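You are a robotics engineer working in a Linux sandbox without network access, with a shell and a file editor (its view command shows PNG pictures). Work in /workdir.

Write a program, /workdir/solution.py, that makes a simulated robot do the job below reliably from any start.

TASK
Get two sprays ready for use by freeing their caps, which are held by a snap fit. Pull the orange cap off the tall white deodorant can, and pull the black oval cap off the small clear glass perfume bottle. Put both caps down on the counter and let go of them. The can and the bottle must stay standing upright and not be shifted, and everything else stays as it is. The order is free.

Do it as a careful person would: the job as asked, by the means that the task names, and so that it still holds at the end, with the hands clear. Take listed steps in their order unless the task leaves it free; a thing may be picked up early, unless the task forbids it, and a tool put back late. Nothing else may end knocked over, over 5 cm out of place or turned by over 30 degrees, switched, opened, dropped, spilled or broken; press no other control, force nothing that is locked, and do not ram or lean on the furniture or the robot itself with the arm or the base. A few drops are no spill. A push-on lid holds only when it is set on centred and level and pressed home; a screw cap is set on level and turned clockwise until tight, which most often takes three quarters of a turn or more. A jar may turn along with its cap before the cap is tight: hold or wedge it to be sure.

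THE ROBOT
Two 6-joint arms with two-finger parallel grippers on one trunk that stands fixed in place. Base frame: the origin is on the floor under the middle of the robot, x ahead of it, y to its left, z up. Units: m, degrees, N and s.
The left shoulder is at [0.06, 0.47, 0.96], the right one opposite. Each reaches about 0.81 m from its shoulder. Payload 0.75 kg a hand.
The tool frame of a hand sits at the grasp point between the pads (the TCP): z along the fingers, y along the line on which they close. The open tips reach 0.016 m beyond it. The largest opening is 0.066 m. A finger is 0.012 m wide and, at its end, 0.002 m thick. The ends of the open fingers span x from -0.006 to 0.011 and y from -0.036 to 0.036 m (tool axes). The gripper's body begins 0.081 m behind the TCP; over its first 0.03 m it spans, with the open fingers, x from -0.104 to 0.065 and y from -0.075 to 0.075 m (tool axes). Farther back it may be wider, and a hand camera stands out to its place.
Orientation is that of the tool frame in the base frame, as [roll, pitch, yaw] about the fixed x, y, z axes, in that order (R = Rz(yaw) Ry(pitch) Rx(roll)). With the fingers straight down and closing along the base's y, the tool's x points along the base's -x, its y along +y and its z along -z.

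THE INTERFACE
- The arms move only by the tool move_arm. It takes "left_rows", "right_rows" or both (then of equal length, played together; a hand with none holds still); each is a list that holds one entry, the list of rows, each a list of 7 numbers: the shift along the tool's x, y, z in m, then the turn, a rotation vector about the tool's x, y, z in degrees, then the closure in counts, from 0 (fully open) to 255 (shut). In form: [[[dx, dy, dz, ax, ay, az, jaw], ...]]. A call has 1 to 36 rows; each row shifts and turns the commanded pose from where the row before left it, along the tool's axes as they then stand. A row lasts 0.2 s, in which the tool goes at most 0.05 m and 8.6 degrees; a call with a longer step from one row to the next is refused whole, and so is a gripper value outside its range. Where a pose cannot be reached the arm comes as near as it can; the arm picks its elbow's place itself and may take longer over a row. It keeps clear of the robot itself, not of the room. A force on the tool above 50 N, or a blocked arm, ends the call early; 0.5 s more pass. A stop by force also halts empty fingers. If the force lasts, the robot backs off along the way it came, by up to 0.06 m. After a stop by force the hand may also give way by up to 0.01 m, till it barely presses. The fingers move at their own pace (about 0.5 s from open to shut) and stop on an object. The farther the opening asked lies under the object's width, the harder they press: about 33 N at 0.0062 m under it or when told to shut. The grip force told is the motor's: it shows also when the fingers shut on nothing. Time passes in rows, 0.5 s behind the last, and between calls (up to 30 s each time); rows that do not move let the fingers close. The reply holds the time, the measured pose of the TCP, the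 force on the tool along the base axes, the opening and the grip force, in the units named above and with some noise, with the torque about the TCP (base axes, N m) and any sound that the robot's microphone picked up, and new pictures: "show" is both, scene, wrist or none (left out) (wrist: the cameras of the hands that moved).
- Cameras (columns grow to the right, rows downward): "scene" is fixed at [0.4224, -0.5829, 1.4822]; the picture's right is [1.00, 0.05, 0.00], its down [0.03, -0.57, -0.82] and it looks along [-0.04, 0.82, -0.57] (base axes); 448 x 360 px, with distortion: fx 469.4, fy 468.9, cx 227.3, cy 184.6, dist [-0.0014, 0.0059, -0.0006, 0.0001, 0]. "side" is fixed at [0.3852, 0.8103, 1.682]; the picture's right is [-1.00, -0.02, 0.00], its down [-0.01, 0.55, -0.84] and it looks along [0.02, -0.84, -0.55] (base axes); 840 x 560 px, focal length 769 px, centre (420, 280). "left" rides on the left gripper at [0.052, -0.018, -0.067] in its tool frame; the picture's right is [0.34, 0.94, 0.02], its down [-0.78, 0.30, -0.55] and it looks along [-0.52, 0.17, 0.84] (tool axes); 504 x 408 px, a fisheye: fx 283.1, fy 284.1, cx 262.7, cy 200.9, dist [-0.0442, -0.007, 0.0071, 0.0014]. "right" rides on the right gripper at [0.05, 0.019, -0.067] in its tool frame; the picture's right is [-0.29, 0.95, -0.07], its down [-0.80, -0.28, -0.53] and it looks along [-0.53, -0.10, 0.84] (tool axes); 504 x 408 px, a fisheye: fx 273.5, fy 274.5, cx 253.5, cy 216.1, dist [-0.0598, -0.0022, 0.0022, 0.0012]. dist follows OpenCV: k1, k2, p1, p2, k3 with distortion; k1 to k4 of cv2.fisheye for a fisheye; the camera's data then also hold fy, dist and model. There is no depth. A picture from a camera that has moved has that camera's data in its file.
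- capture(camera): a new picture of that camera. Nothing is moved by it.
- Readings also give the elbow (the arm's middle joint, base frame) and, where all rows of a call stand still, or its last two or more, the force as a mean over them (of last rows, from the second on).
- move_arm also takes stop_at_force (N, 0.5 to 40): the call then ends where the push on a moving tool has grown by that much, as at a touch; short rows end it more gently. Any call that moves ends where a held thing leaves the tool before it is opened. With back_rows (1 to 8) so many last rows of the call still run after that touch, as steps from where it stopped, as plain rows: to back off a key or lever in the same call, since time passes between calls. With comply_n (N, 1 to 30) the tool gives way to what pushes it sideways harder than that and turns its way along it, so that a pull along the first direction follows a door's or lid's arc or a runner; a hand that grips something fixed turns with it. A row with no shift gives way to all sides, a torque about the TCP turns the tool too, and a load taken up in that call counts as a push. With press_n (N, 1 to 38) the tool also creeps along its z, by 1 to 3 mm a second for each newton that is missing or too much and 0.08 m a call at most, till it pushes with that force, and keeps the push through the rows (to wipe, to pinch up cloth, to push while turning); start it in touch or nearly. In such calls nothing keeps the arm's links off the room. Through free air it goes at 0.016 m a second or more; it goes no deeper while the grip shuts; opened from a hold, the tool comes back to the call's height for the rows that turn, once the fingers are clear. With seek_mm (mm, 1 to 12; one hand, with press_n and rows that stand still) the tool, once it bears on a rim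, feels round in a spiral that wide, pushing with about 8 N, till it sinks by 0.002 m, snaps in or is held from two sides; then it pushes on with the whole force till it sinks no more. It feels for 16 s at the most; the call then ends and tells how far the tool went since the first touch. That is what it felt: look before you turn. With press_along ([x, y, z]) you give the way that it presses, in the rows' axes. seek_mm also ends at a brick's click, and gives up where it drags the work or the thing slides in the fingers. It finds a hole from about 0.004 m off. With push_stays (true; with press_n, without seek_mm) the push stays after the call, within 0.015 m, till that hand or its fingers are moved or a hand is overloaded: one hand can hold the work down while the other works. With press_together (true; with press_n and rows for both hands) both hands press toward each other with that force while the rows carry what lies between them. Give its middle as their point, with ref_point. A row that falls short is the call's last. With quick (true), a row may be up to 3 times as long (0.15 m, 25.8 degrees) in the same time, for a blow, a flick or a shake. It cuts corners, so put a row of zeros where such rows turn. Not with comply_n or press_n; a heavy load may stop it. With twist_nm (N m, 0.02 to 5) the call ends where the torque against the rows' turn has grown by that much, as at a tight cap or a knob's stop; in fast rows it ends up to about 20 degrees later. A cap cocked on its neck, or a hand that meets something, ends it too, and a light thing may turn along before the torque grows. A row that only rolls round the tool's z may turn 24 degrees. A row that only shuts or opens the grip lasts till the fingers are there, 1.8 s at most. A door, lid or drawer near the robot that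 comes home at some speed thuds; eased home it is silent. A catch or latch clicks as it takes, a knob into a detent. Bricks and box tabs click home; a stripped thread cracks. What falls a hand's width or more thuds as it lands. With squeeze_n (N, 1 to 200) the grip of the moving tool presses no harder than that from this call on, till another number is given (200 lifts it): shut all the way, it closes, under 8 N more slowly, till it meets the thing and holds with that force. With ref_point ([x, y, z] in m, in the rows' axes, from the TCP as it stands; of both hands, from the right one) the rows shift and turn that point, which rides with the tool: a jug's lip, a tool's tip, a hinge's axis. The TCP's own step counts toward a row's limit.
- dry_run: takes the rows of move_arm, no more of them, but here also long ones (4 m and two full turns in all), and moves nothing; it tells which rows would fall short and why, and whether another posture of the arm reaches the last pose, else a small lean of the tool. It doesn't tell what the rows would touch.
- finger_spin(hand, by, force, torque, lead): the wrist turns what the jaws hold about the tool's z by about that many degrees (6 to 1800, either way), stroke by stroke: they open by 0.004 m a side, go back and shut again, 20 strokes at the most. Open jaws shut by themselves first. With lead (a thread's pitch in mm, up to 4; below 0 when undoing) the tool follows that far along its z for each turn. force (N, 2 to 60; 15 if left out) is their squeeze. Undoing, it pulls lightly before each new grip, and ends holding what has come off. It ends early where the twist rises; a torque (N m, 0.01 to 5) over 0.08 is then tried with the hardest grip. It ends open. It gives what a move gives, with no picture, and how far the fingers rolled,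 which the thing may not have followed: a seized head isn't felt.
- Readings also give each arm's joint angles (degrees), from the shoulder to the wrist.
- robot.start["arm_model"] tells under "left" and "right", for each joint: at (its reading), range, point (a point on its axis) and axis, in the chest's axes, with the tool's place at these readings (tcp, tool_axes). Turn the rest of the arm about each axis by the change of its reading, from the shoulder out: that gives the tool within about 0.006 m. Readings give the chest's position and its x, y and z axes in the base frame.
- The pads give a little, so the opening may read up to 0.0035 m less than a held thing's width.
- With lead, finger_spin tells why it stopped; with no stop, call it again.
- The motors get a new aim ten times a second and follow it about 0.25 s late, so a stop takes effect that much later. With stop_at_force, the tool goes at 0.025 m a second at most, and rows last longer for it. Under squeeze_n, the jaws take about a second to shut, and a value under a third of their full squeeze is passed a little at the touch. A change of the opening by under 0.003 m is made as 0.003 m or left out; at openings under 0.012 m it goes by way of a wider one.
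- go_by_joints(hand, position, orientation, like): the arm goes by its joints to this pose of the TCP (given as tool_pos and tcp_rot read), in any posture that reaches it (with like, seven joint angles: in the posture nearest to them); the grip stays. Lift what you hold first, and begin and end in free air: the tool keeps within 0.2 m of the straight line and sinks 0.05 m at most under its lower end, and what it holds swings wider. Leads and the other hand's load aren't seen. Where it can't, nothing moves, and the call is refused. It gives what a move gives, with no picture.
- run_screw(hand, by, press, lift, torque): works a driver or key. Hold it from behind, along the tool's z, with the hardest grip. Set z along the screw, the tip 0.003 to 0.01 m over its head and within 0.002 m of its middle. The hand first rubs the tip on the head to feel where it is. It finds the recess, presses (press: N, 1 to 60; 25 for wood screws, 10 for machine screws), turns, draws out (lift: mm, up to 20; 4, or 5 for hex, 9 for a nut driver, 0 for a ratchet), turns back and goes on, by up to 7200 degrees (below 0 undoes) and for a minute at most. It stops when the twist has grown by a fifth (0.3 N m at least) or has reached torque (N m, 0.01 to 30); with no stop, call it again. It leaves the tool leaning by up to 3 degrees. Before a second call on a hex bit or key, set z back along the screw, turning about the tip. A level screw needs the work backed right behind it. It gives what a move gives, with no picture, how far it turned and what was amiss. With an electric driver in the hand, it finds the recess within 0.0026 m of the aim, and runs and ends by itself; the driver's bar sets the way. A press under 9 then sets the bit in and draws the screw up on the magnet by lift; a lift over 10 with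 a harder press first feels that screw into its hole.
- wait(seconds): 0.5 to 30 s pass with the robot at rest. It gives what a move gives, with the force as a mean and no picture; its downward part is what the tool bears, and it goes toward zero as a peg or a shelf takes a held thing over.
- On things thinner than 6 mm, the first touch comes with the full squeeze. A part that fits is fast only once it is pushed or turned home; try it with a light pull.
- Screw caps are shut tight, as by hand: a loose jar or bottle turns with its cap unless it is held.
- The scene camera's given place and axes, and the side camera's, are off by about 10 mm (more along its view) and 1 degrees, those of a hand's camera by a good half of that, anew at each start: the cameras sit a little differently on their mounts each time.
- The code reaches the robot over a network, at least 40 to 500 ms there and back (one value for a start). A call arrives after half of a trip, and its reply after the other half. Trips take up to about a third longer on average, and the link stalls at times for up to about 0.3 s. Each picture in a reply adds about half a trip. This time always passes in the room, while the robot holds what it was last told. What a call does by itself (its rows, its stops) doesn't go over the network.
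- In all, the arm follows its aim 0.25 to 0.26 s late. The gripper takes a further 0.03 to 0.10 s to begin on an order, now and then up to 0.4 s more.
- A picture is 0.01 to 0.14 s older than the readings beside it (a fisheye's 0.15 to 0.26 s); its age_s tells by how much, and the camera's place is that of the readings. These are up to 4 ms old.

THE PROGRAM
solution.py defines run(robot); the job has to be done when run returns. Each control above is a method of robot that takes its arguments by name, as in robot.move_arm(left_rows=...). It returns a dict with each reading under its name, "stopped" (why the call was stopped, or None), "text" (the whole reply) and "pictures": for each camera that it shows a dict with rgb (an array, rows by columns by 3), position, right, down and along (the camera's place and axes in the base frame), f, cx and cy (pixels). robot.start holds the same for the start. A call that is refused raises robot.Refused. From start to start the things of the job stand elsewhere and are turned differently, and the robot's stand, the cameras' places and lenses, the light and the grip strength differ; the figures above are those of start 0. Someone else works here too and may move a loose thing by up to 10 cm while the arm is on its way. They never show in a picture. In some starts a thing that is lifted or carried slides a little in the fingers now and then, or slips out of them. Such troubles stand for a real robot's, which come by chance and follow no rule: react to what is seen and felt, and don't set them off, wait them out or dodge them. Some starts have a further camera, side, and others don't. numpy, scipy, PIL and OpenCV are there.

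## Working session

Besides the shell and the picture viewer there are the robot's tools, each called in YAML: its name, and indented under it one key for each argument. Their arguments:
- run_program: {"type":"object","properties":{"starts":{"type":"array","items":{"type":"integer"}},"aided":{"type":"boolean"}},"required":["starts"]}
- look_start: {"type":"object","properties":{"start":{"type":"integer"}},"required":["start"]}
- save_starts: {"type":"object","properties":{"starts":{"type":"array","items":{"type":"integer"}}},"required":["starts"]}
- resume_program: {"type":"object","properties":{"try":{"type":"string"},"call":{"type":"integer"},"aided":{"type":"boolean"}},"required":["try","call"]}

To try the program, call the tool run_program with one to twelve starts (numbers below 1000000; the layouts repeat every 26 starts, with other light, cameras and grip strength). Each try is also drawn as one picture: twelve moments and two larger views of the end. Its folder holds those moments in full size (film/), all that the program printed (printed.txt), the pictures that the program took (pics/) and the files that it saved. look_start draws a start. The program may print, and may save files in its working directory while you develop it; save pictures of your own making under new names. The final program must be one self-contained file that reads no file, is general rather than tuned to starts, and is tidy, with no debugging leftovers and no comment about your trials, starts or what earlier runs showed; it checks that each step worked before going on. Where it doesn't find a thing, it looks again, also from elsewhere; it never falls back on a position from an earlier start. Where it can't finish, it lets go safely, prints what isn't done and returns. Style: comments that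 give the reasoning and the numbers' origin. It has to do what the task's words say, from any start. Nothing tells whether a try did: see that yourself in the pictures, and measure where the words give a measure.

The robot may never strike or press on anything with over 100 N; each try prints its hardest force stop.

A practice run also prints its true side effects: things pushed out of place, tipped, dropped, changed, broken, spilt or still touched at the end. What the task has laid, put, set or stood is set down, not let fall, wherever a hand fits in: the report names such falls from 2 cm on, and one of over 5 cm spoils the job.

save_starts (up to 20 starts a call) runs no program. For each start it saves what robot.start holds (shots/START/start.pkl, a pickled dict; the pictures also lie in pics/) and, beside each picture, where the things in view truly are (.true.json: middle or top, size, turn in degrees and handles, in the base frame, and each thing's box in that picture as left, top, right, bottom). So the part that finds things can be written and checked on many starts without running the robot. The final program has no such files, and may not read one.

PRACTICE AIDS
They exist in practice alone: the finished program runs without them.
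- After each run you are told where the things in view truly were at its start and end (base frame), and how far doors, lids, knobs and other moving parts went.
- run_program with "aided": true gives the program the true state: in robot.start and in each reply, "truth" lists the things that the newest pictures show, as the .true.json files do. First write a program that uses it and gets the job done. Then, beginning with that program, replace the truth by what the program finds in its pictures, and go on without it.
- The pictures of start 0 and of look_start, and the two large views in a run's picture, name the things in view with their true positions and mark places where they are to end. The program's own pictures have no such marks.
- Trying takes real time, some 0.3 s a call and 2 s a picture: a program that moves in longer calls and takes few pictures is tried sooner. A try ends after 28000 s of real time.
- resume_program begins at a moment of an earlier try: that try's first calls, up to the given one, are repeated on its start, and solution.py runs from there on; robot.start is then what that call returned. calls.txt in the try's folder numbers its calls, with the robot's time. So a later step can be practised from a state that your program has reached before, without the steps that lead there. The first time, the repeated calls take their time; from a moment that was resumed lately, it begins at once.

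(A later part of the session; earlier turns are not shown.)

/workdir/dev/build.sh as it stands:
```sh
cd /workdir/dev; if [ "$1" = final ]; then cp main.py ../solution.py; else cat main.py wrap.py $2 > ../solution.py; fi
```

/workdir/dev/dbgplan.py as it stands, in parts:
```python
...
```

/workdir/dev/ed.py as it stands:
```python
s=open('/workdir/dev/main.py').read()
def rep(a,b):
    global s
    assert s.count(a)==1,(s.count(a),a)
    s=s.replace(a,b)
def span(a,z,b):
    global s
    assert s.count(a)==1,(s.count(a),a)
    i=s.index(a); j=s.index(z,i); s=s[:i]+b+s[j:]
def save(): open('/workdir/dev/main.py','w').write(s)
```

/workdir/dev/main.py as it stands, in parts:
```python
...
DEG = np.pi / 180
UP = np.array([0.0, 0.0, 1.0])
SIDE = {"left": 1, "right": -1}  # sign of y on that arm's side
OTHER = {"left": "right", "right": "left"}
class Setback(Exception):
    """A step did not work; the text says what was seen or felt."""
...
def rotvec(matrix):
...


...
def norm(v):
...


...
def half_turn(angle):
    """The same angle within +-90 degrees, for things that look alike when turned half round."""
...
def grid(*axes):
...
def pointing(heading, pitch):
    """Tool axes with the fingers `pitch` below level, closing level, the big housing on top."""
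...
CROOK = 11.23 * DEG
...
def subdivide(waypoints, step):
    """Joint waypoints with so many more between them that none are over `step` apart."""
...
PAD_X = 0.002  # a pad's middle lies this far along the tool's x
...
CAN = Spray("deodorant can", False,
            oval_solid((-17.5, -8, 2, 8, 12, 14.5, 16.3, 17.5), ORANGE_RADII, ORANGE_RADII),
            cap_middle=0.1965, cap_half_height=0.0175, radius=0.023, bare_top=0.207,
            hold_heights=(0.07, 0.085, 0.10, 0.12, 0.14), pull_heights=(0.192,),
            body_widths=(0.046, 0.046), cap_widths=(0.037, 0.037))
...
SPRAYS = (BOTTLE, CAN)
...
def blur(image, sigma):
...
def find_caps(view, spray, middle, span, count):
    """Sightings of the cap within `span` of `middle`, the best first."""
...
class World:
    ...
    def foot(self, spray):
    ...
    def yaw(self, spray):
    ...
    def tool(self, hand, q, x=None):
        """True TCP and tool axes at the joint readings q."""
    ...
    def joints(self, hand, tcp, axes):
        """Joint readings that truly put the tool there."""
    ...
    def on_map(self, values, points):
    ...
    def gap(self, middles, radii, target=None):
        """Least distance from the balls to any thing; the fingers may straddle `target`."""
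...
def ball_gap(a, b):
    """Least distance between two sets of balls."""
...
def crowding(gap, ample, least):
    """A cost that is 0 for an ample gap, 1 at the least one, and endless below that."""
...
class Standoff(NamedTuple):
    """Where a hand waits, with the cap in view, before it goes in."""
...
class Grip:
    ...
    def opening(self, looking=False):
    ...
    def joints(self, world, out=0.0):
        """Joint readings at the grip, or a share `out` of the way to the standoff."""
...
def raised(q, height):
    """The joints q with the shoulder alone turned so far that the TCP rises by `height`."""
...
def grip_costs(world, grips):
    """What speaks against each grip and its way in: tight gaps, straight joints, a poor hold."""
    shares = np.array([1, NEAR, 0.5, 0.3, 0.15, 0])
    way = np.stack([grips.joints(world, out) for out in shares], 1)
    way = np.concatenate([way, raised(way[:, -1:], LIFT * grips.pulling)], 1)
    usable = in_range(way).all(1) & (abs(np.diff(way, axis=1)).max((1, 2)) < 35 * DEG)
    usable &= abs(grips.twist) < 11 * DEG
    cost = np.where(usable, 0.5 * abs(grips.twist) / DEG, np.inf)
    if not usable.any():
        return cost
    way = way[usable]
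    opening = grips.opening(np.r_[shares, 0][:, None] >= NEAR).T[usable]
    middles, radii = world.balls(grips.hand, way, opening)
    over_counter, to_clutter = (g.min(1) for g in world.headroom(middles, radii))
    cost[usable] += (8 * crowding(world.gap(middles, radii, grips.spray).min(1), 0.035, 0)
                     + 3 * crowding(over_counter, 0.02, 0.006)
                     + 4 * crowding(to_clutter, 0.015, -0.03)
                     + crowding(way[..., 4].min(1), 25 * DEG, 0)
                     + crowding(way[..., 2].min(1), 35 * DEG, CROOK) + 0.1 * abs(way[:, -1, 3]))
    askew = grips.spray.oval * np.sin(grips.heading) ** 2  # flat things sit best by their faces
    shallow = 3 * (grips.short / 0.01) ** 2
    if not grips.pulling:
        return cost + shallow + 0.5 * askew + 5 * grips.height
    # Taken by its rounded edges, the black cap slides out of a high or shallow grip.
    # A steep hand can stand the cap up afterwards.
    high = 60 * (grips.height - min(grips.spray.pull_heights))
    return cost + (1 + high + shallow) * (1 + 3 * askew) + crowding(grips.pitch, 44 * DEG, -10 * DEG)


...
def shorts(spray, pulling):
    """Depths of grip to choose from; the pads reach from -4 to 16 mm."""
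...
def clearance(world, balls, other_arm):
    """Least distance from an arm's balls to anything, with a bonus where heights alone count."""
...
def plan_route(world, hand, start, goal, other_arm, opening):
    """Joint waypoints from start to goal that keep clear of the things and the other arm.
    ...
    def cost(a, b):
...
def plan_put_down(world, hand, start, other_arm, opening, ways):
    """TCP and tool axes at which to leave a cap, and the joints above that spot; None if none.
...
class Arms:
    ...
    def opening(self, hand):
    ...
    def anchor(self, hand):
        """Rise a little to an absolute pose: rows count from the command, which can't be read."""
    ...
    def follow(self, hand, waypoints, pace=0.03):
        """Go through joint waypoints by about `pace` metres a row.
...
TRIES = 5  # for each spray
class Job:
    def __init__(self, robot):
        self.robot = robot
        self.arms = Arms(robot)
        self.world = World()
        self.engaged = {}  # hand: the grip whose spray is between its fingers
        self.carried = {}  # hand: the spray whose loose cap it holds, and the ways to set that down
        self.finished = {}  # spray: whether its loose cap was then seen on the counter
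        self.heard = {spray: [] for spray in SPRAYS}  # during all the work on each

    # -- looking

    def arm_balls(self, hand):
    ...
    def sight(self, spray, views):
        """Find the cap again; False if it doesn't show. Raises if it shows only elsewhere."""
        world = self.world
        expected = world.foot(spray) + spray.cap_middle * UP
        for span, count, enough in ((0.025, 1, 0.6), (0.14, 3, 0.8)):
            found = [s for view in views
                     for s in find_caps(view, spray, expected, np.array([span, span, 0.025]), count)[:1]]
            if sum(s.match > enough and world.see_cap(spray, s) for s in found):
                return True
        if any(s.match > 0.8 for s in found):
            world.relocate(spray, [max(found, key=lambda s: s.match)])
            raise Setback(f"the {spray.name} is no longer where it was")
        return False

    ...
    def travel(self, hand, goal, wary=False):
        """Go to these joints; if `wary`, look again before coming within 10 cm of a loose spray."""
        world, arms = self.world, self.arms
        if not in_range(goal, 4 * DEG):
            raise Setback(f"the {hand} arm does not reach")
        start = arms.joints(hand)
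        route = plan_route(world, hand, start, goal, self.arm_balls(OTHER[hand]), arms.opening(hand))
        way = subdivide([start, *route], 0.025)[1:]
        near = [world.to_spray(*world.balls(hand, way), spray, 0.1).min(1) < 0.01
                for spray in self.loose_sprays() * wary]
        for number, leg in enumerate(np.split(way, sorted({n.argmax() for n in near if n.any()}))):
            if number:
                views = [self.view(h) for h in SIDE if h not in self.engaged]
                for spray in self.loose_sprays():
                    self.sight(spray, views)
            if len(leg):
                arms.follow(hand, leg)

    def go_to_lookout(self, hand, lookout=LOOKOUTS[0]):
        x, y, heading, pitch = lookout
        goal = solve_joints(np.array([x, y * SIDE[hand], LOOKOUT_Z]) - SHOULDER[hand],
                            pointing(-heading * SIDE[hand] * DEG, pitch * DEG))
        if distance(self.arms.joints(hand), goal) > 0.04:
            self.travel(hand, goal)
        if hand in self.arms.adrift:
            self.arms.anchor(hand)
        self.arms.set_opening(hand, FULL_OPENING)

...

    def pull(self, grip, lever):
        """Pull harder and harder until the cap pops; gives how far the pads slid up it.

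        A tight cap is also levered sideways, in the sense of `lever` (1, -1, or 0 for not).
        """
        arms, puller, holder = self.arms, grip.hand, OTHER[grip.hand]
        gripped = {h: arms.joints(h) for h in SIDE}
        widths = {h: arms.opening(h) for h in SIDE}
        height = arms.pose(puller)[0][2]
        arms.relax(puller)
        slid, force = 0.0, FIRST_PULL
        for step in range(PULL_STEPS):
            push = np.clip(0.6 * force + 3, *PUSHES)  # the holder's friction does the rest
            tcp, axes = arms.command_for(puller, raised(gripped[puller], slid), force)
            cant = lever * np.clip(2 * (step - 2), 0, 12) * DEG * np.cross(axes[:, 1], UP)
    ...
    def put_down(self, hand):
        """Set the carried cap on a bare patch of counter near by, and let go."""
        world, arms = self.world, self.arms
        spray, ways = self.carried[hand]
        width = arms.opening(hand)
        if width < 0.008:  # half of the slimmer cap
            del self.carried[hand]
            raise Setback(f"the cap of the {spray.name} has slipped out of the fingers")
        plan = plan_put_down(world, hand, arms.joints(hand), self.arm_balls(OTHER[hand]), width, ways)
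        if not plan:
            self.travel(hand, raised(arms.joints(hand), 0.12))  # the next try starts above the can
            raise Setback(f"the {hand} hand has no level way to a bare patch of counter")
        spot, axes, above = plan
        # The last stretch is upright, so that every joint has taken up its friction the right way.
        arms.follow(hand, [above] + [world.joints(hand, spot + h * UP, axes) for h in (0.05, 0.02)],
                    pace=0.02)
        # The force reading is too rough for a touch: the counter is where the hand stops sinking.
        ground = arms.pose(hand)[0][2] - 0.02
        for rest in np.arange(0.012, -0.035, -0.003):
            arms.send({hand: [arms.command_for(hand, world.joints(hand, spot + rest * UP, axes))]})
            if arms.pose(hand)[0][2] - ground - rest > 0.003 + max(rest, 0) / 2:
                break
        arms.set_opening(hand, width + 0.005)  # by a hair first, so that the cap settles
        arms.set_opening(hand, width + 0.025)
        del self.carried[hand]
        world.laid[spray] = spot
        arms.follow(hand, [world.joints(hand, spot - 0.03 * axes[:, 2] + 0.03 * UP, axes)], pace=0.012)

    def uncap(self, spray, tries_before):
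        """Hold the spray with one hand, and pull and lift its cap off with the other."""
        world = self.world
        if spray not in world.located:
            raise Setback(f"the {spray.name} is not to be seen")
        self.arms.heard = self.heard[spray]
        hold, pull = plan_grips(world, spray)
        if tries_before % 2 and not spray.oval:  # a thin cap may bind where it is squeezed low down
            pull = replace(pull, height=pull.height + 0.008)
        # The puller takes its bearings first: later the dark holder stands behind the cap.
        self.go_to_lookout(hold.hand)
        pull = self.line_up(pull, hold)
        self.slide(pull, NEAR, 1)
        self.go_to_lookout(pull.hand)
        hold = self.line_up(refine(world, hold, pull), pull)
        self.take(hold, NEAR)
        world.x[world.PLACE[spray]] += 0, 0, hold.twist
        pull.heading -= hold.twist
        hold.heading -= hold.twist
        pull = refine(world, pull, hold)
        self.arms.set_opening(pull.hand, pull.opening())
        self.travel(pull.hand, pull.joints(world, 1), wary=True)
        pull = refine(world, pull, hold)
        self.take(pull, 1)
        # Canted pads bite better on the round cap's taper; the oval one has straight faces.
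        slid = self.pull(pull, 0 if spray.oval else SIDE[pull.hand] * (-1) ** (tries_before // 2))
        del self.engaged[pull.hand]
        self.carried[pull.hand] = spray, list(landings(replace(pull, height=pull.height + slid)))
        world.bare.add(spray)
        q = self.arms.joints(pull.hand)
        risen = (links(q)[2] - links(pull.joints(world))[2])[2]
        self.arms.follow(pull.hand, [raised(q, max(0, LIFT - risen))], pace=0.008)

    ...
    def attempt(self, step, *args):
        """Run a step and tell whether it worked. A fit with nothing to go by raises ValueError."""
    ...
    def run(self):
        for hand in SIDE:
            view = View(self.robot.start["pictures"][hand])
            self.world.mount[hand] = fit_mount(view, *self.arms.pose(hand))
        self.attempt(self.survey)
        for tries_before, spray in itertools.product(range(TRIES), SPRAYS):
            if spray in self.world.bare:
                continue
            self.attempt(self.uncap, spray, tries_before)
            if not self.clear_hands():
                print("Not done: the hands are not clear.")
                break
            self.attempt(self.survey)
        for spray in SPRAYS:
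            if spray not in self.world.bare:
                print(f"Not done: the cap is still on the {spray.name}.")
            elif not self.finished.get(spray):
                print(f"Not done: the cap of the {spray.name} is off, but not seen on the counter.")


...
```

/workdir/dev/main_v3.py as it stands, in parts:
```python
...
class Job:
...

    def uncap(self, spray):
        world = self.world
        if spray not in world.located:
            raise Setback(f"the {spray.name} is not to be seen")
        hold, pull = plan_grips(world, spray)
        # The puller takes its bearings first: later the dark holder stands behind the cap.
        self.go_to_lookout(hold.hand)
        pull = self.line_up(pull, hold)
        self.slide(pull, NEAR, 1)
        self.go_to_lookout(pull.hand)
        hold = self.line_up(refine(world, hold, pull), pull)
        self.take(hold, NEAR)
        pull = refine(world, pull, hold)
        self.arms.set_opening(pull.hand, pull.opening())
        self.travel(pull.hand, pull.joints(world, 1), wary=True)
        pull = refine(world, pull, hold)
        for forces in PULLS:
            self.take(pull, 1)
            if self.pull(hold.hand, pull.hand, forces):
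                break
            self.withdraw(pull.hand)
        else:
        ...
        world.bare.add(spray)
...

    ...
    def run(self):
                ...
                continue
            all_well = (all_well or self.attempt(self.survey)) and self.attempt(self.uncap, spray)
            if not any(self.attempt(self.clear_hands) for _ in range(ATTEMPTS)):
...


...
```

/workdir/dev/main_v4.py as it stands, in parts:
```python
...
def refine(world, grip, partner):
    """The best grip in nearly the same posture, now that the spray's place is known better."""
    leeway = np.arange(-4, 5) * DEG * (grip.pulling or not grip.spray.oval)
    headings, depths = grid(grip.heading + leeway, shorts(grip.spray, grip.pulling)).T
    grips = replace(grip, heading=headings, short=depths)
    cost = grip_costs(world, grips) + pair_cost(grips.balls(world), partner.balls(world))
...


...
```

```bash
cd /workdir/dev; cat > e.py <<'E'
from ed import *
rep('''    # Taken by its rounded edges, the black cap slides out of a high or shallow grip.
    # A steep hand can stand the cap up afterwards.
''','''    # The straighter the elbow, the more force its friction feigns, and that may stop the pull.
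    cost[usable] += 0.3 * crowding(way[:, -1, 2], 65 * DEG, CROOK)
    # Taken by its rounded edges, the black cap slides out of a high or shallow grip.
    # A steep hand can stand the cap up afterwards.
''')
rep('''            self.travel(hand, raised(arms.joints(hand), 0.12))  # the next try starts above the can
''','''            # The next try starts with the hand's camera clear above the can.
            below = world.counter + CAN.bare_top + 0.04 - world.tool(hand, q)[0][2]
            self.travel(hand, raised(q, max(0, below)))
''')
rep('''        plan = plan_put_down(world, hand, arms.joints(hand), self.arm_balls(OTHER[hand]), width, ways)
''','''        plan = plan_put_down(world, hand, q, self.arm_balls(OTHER[hand]), width, ways)
''')
rep('''        width = arms.opening(hand)
        if width < 0.008''','''        q, width = arms.joints(hand), arms.opening(hand)
        if width < 0.008''')
rep('''            self.arms.anchor(hand)
''','''            self.attempt(self.arms.anchor, hand)
''')
rep('''    def uncap(self, spray, tries_before):''','''    def uncap(self, spray):''')
rep('''        if tries_before % 2 and not spray.oval:  # a thin cap may bind where it is squeezed low down
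''','''        if self.pulls[spray] % 2 and not spray.oval:  # a thin cap may bind when squeezed low down
''')
rep('''        # Canted pads bite better on the round cap's taper; the oval one has straight faces.
        slid = self.pull(pull, 0 if spray.oval else SIDE[pull.hand] * (-1) ** (tries_before // 2))
''','''        slid = self.pull(pull)
''')
rep('''    def pull(self, grip, lever):
        """Pull harder and harder until the cap pops; gives how far the pads slid up it.

        A tight cap is also levered sideways, in the sense of `lever` (1, -1, or 0 for not).
        """
        arms, puller, holder = self.arms, grip.hand, OTHER[grip.hand]
''','''    def pull(self, grip):
        """Pull harder and harder until the cap pops; gives how far the pads slid up it."""
        arms, puller, holder = self.arms, grip.hand, OTHER[grip.hand]
        # Canted pads bite better on the round cap's taper; the oval one has straight faces.
        # After every second vain pull, they are canted the other way.
        lever = 0 if grip.spray.oval else SIDE[puller] * (-1) ** (self.pulls[grip.spray] // 2)
        self.pulls[grip.spray] += 1
''')
rep('''        self.heard = {spray: [] for spray in SPRAYS}  # during all the work on each
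''','''        self.heard = {spray: [] for spray in SPRAYS}  # during all the work on each
        self.pulls = dict.fromkeys(SPRAYS, 0)
''')
rep('''        for tries_before, spray in itertools.product(range(TRIES), SPRAYS):
''','''        for spray in SPRAYS * TRIES:
''')
rep("self.attempt(self.uncap, spray, tries_before)","self.attempt(self.uncap, spray)")
save()
E
python3 e.py; awk 'length>100{print FILENAME":"FNR": "$0}' main.py; python3 -m pyflakes main.py 2>&1 | head; (python3 testplan.py $(seq 0 12) > q1.txt &  python3 testplan.py $(seq 13 25) > q2.txt; wait); cat q1.txt q2.txt | sed -E 's/ h 0.192 s 0.009//; s/ [0-9]+s//g; s/ h 0.07 s 0.006//'
```

```text
main.py:334:     crisp = (128 + 400 * (log - blur(log, 4))).clip(0, 255).astype(np.uint8)  # tile joints are faint
main.py:575:         self.x[part] = *sightings[0].middle[:2], min(yaws, key=lambda y: abs(half_turn(yaws - y)).sum())
main.py:605:         cells = grid(self.MAP_X, self.MAP_Y, [self.counter + 0.009])  # inside a cap, however it lies
main.py:693:              Standoff(0.03, 0.03, 0), Standoff(0.03, 0.03, 12 * DEG), Standoff(0.012, 0.04, 6 * DEG),
main.py:731:         axes = pointing(self.heading + world.yaw(self.spray) * self.spray.oval, self.pitch + out * dip)
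main.py:733:                - PAD_X * axes[..., 0] - np.asarray(self.short + out * back)[..., None] * axes[..., 2])
main.py:773:     return cost + (1 + high + shallow) * (1 + 3 * askew) + crowding(grips.pitch, 44 * DEG, -10 * DEG)
main.py:784:     # Any deeper, the puller's tips would pinch the can, and the can would roll off the holder's pads.
main.py:792:         headings = grid([0, 90, 180, 270], [0, -5, 5, -10, 10]).sum(1) * DEG  # about square to the glass
main.py:827:     headings, depths = grid(grip.heading + np.arange(-4, 5) * DEG, shorts(grip.spray, grip.pulling)).T
main.py:856:     # A way may be a little tighter than its ends: the balls stand some millimetres proud of the arm.
main.py:903:     cost += (10 * norm((spots - tcp)[:, :2]) + 9 * crowding(world.on_map(world.free, spots), 0.09, 0.02)
main.py:909:     tightest = min(0.012, clearance(world, world.balls(hand, start, opening, True), other_arm) - 0.002)
main.py:913:         middles, radii = world.balls(hand, subdivide([start, high[k], low[k]], 0.015), opening, True)
main.py:963:         """From now on aim mid-way in the joints' friction, where they push least on a held thing."""
main.py:988:                          rotvec(self.command[h][1].T @ axes)) for h, (tcp, axes) in zip(poses, targets)}
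main.py:990:             parts = 1 + int(max(max(norm(s) / 0.045, norm(r) / (8 * DEG)) for s, r in steps.values()))
main.py:1117:                     found += [s for s in find_caps(view, spray, middle, np.array([0.25, 0.5, 0.04]), 3)
main.py:1145:                      for s in find_caps(view, spray, expected, np.array([span, span, 0.025]), count)[:1]]
main.py:1166:         route = plan_route(world, hand, start, goal, self.arm_balls(OTHER[hand]), arms.opening(hand))
main.py:1222:             raise Setback(f"the {hand} hand shut to {arms.opening(hand)} m at the {grip.spray.name}")
main.py:1299:         arms.follow(hand, [world.joints(hand, spot - 0.03 * axes[:, 2] + 0.03 * UP, axes)], pace=0.012)
python3.13: No module named pyflakes
0 r hd -180 p 34 h 0.027 s 0.004 so 0 / l hd 51 p 20 h 0.085 s 0.0 so 0 gaps 42 29 9 || l hd -102 p 18 so 0 / r hd 45 p 40 so 0 gaps 44 57 51
1 r hd -180 p 34 h 0.033 s 0.004 so 0 / l hd 26 p 20 h 0.085 s 0.0 so 1 gaps 42 35 8 || l hd -131 p 18 so 0 / r hd 57 p 44 so 0 gaps 44 57 60
2 l hd 0 p 28 h 0.039 s 0.004 so 5 / r hd -179 p 68 h 0.085 s 0.004 so 0 gaps 26 58 13 || l hd -136 p 18 so 0 / r hd 57 p 60 so 0 gaps 44 57 58
3 r hd -180 p 38 h 0.027 s 0.004 so 0 / l hd 7 p 20 h 0.085 s 0.004 so 0 gaps 38 57 11 || r hd 56 p 0 h 0.12 s 0.006 so 0 / l hd -32 p 44 so 0 gaps 49 57 51
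4 r hd -180 p 38 h 0.027 s 0.004 so 0 / l hd 28 p 44 h 0.085 s 0.004 so 0 gaps 38 30 10 || l hd -128 p 18 so 0 / r hd 59 p 40 so 0 gaps 44 54 60
5 r hd -180 p 30 h 0.033 s 0.004 so 0 / l hd 25 p 12 h 0.085 s 0.0 so 0 gaps 46 48 11 || r hd 18 p 18 so 0 / l hd -39 p 72 so 0 gaps 44 53 30
6 r hd -180 p 30 h 0.027 s 0.004 so 0 / l hd -1 p 20 h 0.085 s 0.004 so 0 gaps 46 35 18 || l hd -132 p 18 so 0 / r hd 63 p 44 so 0 gaps 44 45 57
7 l hd 0 p 30 h 0.033 s 0.004 so 0 / r hd -180 p 68 h 0.085 s 0.004 so 0 gaps 25 54 15 || l hd -135 p 18 so 0 / r hd 61 p 44 so 0 gaps 44 57 57
8 r hd -180 p 34 h 0.027 s 0.004 so 0 / l hd 52 p 24 h 0.085 s 0.0 so 3 gaps 42 27 9 || r hd 129 p 18 so 0 / l hd -55 p 44 so 0 gaps 43 57 61
9 r hd -180 p 32 h 0.027 s 0.0 so 0 / l hd 1 p 60 h 0.085 s 0.004 so 0 gaps 41 33 16 || r hd 103 p 18 so 0 / l hd -42 p 56 so 0 gaps 43 46 51
10 l hd 90 p 30 h 0.039 s 0.004 so 0 / r hd -161 p 60 h 0.085 s 0.0 so 0 gaps 46 40 11 || l hd -109 p 18 so 0 / r hd 48 p 44 so 0 gaps 44 47 55
11 r hd -180 p 34 h 0.027 s 0.004 so 0 / l hd 13 p 36 h 0.085 s 0.004 so 0 gaps 42 31 14 || l hd -100 p 18 so 0 / r hd 45 p 40 so 0 gaps 44 57 51
12 l hd 0 p 32 h 0.027 s 0.0 so 0 / r hd 180 p 68 h 0.085 s 0.004 so 0 gaps 41 61 16 || the two hands cannot both get at the deodorant can where it stands
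13 r hd -180 p 36 h 0.027 s 0.007 so 0 / l hd -5 p 16 h 0.085 s 0.0 so 5 gaps 43 12 11 || l hd 13 p 18 so 0 / r hd 54 p 64 so 0 gaps 44 58 25
14 r hd -180 p 36 h 0.027 s 0.004 so 0 / l hd 4 p 16 h 0.085 s 0.004 so 0 gaps 40 59 13 || r hd 21 p 18 so 0 / l hd -37 p 56 so 0 gaps 44 57 23
15 l hd 85 p 28 h 0.039 s 0.004 so 0 / r hd -170 p 56 h 0.085 s 0.004 so 0 gaps 23 36 13 || l hd -117 p 18 so 0 / r hd 51 p 52 so 0 gaps 43 48 59
16 r hd -180 p 34 h 0.027 s 0.004 so 0 / l hd 36 p 12 h 0.085 s 0.007 so 1 gaps 42 28 13 || l hd -128 p 18 so 0 / r hd 60 p 40 so 0 gaps 44 56 60
17 r hd -180 p 34 h 0.027 s 0.004 so 0 / l hd 22 p 8 h 0.085 s 0.01 so 0 gaps 42 46 17 || r hd 101 p 18 so 0 / l hd -42 p 48 so 0 gaps 44 51 50
18 l hd 95 p 22 h 0.039 s 0.014 so 6 / r hd -164 p 48 h 0.085 s 0.0 so 0 gaps 4 31 16 || l hd -97 p 18 so 0 / r hd 46 p 44 so 0 gaps 34 57 50
19 r hd -180 p 36 h 0.027 s 0.004 so 0 / l hd 14 p 16 h 0.085 s 0.004 so 1 gaps 40 38 12 || l hd -129 p 18 so 0 / r hd 61 p 40 so 0 gaps 44 57 59
20 r hd -180 p 38 h 0.027 s 0.004 so 0 / l hd 58 p 8 h 0.085 s 0.007 so 6 gaps 38 4 6 || l hd -104 p 18 so 0 / r hd 43 p 52 so 0 gaps 44 57 52
21 r hd -180 p 36 h 0.027 s 0.004 so 0 / l hd 9 p 36 h 0.085 s 0.004 so 0 gaps 40 42 13 || r hd 10 p 18 so 0 / l hd -41 p 60 so 0 gaps 44 37 23
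22 r hd -180 p 34 h 0.027 s 0.004 so 0 / l hd 31 p 40 h 0.085 s 0.0 so 3 gaps 42 30 10 || l hd -127 p 18 so 0 / r hd 55 p 44 so 0 gaps 44 53 62
23 l hd 90 p 30 h 0.039 s 0.004 so 0 / r hd -162 p 60 h 0.085 s 0.0 so 0 gaps 46 56 11 || r hd 37 p 18 so 0 / l hd -34 p 44 so 0 gaps 44 57 25
24 l hd 90 p 28 h 0.039 s 0.004 so 0 / r hd -161 p 60 h 0.085 s 0.0 so 0 gaps 48 43 12 || r hd 78 p 18 so 0 / l hd -36 p 48 so 0 gaps 36 57 43
25 r hd -180 p 36 h 0.027 s 0.004 so 0 / l hd 16 p 56 h 0.085 s 0.004 so 3 gaps 40 17 12 || r hd 2 p 18 so 0 / l hd -45 p 60 so 0 gaps 44 47 22
```

```bash
cd /workdir/dev; cat > e.py <<'E'
from ed import *
rep('''    crisp = (128 + 400 * (log - blur(log, 4))).clip(0, 255).astype(np.uint8)  # tile joints are faint
''','''    crisp = np.uint8((128 + 400 * (log - blur(log, 4))).clip(0, 255))  # tile joints are faint
''')
rep('''        self.x[part] = *sightings[0].middle[:2], min(yaws, key=lambda y: abs(half_turn(yaws - y)).sum())
''','''        median_yaw = min(yaws, key=lambda y: abs(half_turn(yaws - y)).sum())
        self.x[part] = *sightings[0].middle[:2], median_yaw
''')
rep('''        cells = grid(self.MAP_X, self.MAP_Y, [self.counter + 0.009])  # inside a cap, however it lies
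''','''        cells = grid(self.MAP_X, self.MAP_Y, [self.counter + 0.009])  # in a cap, however it lies
''')
rep('''             Standoff(0.03, 0.03, 0), Standoff(0.03, 0.03, 12 * DEG), Standoff(0.012, 0.04, 6 * DEG),
''','''             Standoff(0.03, 0.03, 0), Standoff(0.03, 0.03, 12 * DEG),
             Standoff(0.012, 0.04, 6 * DEG),
''')
rep('''        axes = pointing(self.heading + world.yaw(self.spray) * self.spray.oval, self.pitch + out * dip)
        tcp = (world.foot(self.spray) + np.multiply.outer(self.height + out * rise, UP)
               - PAD_X * axes[..., 0] - np.asarray(self.short + out * back)[..., None] * axes[..., 2])
        return world.joints(self.hand, tcp, axes)
''','''        heading = self.heading + world.yaw(self.spray) * self.spray.oval
        axes = pointing(heading, self.pitch + out * dip)
        aim = world.foot(self.spray) + np.multiply.outer(self.height + out * rise, UP)
        short = np.asarray(self.short + out * back)[..., None]
        return world.joints(self.hand, aim - PAD_X * axes[..., 0] - short * axes[..., 2], axes)
''')
rep('''    # Taken by its rounded edges, the black cap slides out of a high or shallow grip.
    # A steep hand can stand the cap up afterwards.
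    high = 60 * (grips.height - min(grips.spray.pull_heights))
    return cost + (1 + high + shallow) * (1 + 3 * askew) + crowding(grips.pitch, 44 * DEG, -10 * DEG)
''','''    cost += crowding(grips.pitch, 44 * DEG, -10 * DEG)  # a steep hand can stand the cap up later
    # Taken by its rounded edges, the black cap slides out of a high or shallow grip.
    high = 60 * (grips.height - min(grips.spray.pull_heights))
    return cost + (1 + high + shallow) * (1 + 3 * askew)
''')
rep('''    # Any deeper, the puller's tips would pinch the can, and the can would roll off the holder's pads.
''','''    # Any deeper, the puller's tips would pinch the can, and it would roll off the holder's pads.
''')
rep('''        headings = grid([0, 90, 180, 270], [0, -5, 5, -10, 10]).sum(1) * DEG  # about square to the glass
''','''        headings = grid([0, 90, 180, 270], [0, -5, 5, -10, 10]).sum(1) * DEG  # square, or nearly
''')
rep('''    headings, depths = grid(grip.heading + np.arange(-4, 5) * DEG, shorts(grip.spray, grip.pulling)).T
''','''    leeway = np.arange(-4, 5) * DEG
    headings, depths = grid(grip.heading + leeway, shorts(grip.spray, grip.pulling)).T
''')
rep('''    # A way may be a little tighter than its ends: the balls stand some millimetres proud of the arm.
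''','''    # A way may be a little tighter than its ends, as the balls stand proud of the arm.
''')
rep('''    cost += (10 * norm((spots - tcp)[:, :2]) + 9 * crowding(world.on_map(world.free, spots), 0.09, 0.02)
             + crowding(low[:, 2], 50 * DEG, CROOK) + 0.3 * abs(high - start).max(1))
''','''    cost += (10 * norm((spots - tcp)[:, :2]) + 0.3 * abs(high - start).max(1)
             + 9 * crowding(world.on_map(world.free, spots), 0.09, 0.02)
             + crowding(low[:, 2], 50 * DEG, CROOK))
''')
rep('''    tightest = min(0.012, clearance(world, world.balls(hand, start, opening, True), other_arm) - 0.002)
''','''    room_now = clearance(world, world.balls(hand, start, opening, carrying=True), other_arm)
''')
rep('''        middles, radii = world.balls(hand, subdivide([start, high[k], low[k]], 0.015), opening, True)
        room = np.minimum(world.gap(middles, radii), ball_gap((middles, radii), other_arm))
        total = (cost[k] + 3 * crowding(room, 0.04, tightest).mean()
''','''        path = subdivide([start, high[k], low[k]], 0.015)
        balls = world.balls(hand, path, opening, carrying=True)
        room = np.minimum(world.gap(*balls), ball_gap(balls, other_arm))
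        total = (cost[k] + 3 * crowding(room, 0.04, min(0.012, room_now - 0.002)).mean()
''')
rep('''                         rotvec(self.command[h][1].T @ axes)) for h, (tcp, axes) in zip(poses, targets)}
''','''                         rotvec(self.command[h][1].T @ axes))
                     for h, (tcp, axes) in zip(poses, targets)}
''')
rep('''            parts = 1 + int(max(max(norm(s) / 0.045, norm(r) / (8 * DEG)) for s, r in steps.values()))
''','''            parts = 1 + int((norm(np.array([*steps.values()])) / [0.045, 8 * DEG]).max())
''')
rep('''                    found += [s for s in find_caps(view, spray, middle, np.array([0.25, 0.5, 0.04]), 3)
                              if s.match > 0.6]
''','''                    found += [s for s in find_caps(view, spray, middle, [0.25, 0.5, 0.04], 3)
                              if s.match > 0.6]
''')
rep("find_caps(view, spray, expected, np.array([span, span, 0.025]), count)","find_caps(view, spray, expected, [span, span, 0.025], count)")
rep('''        for span, count, enough in ((0.025, 1, 0.6), (0.14, 3, 0.8)):
''','''        # First within the arms' error, then as far as someone may have moved the spray.
        for span, count, enough in ((0.025, 1, 0.6), (0.14, 3, 0.8)):
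''')
rep('''        start = arms.joints(hand)
        route = plan_route(world, hand, start, goal, self.arm_balls(OTHER[hand]), arms.opening(hand))
''','''        start, other_arm = arms.joints(hand), self.arm_balls(OTHER[hand])
        route = plan_route(world, hand, start, goal, other_arm, arms.opening(hand))
''')
rep('''            raise Setback(f"the {hand} hand shut to {arms.opening(hand)} m at the {grip.spray.name}")
''','''            raise Setback(f"the {hand} hand has no good hold of the {grip.spray.name}: "
                          f"it shut to {arms.opening(hand)} m")
''')
rep('''        arms.follow(hand, [world.joints(hand, spot - 0.03 * axes[:, 2] + 0.03 * UP, axes)], pace=0.012)
''','''        arms.follow(hand, [world.joints(hand, spot + 0.03 * (UP - axes[:, 2]), axes)], pace=0.012)
''')
save()
E
python3 e.py; awk 'length>100{print FILENAME":"FNR": "$0}' main.py; sed -i 's/"""From now on aim mid-way in the joints. friction, where they push least on a held thing."""/"""Aim mid-way in the joints'"'"' friction from now on: there they push least on a held thing."""/' main.py; sed -i "s/Aim mid-way in the joints' friction from now on: there they push least on a held thing/From now on aim mid-way in the joints' friction, where they push least/" main.py; awk 'length>100{print FILENAME":"FNR": "$0}' main.py; python3 testput.py 13 4; sh build.sh dev
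```

```text
main.py:969:         """From now on aim mid-way in the joints' friction, where they push least on a held thing."""
13 l hd -5 p 16 h 0.085 s 0.0 so 5 -> [87. 96. 32.] p 38 6s || r hd 54 p 64 h 0.192 s 0.009 so 0 -> [   9. -234.   22.] p 64 0s
4 l hd 28 p 44 h 0.085 s 0.004 so 0 -> [-87.  29.  34.] p 44 0s || r hd 59 p 40 h 0.192 s 0.009 so 0 -> [  -1. -310.   20.] p 40 0s
```

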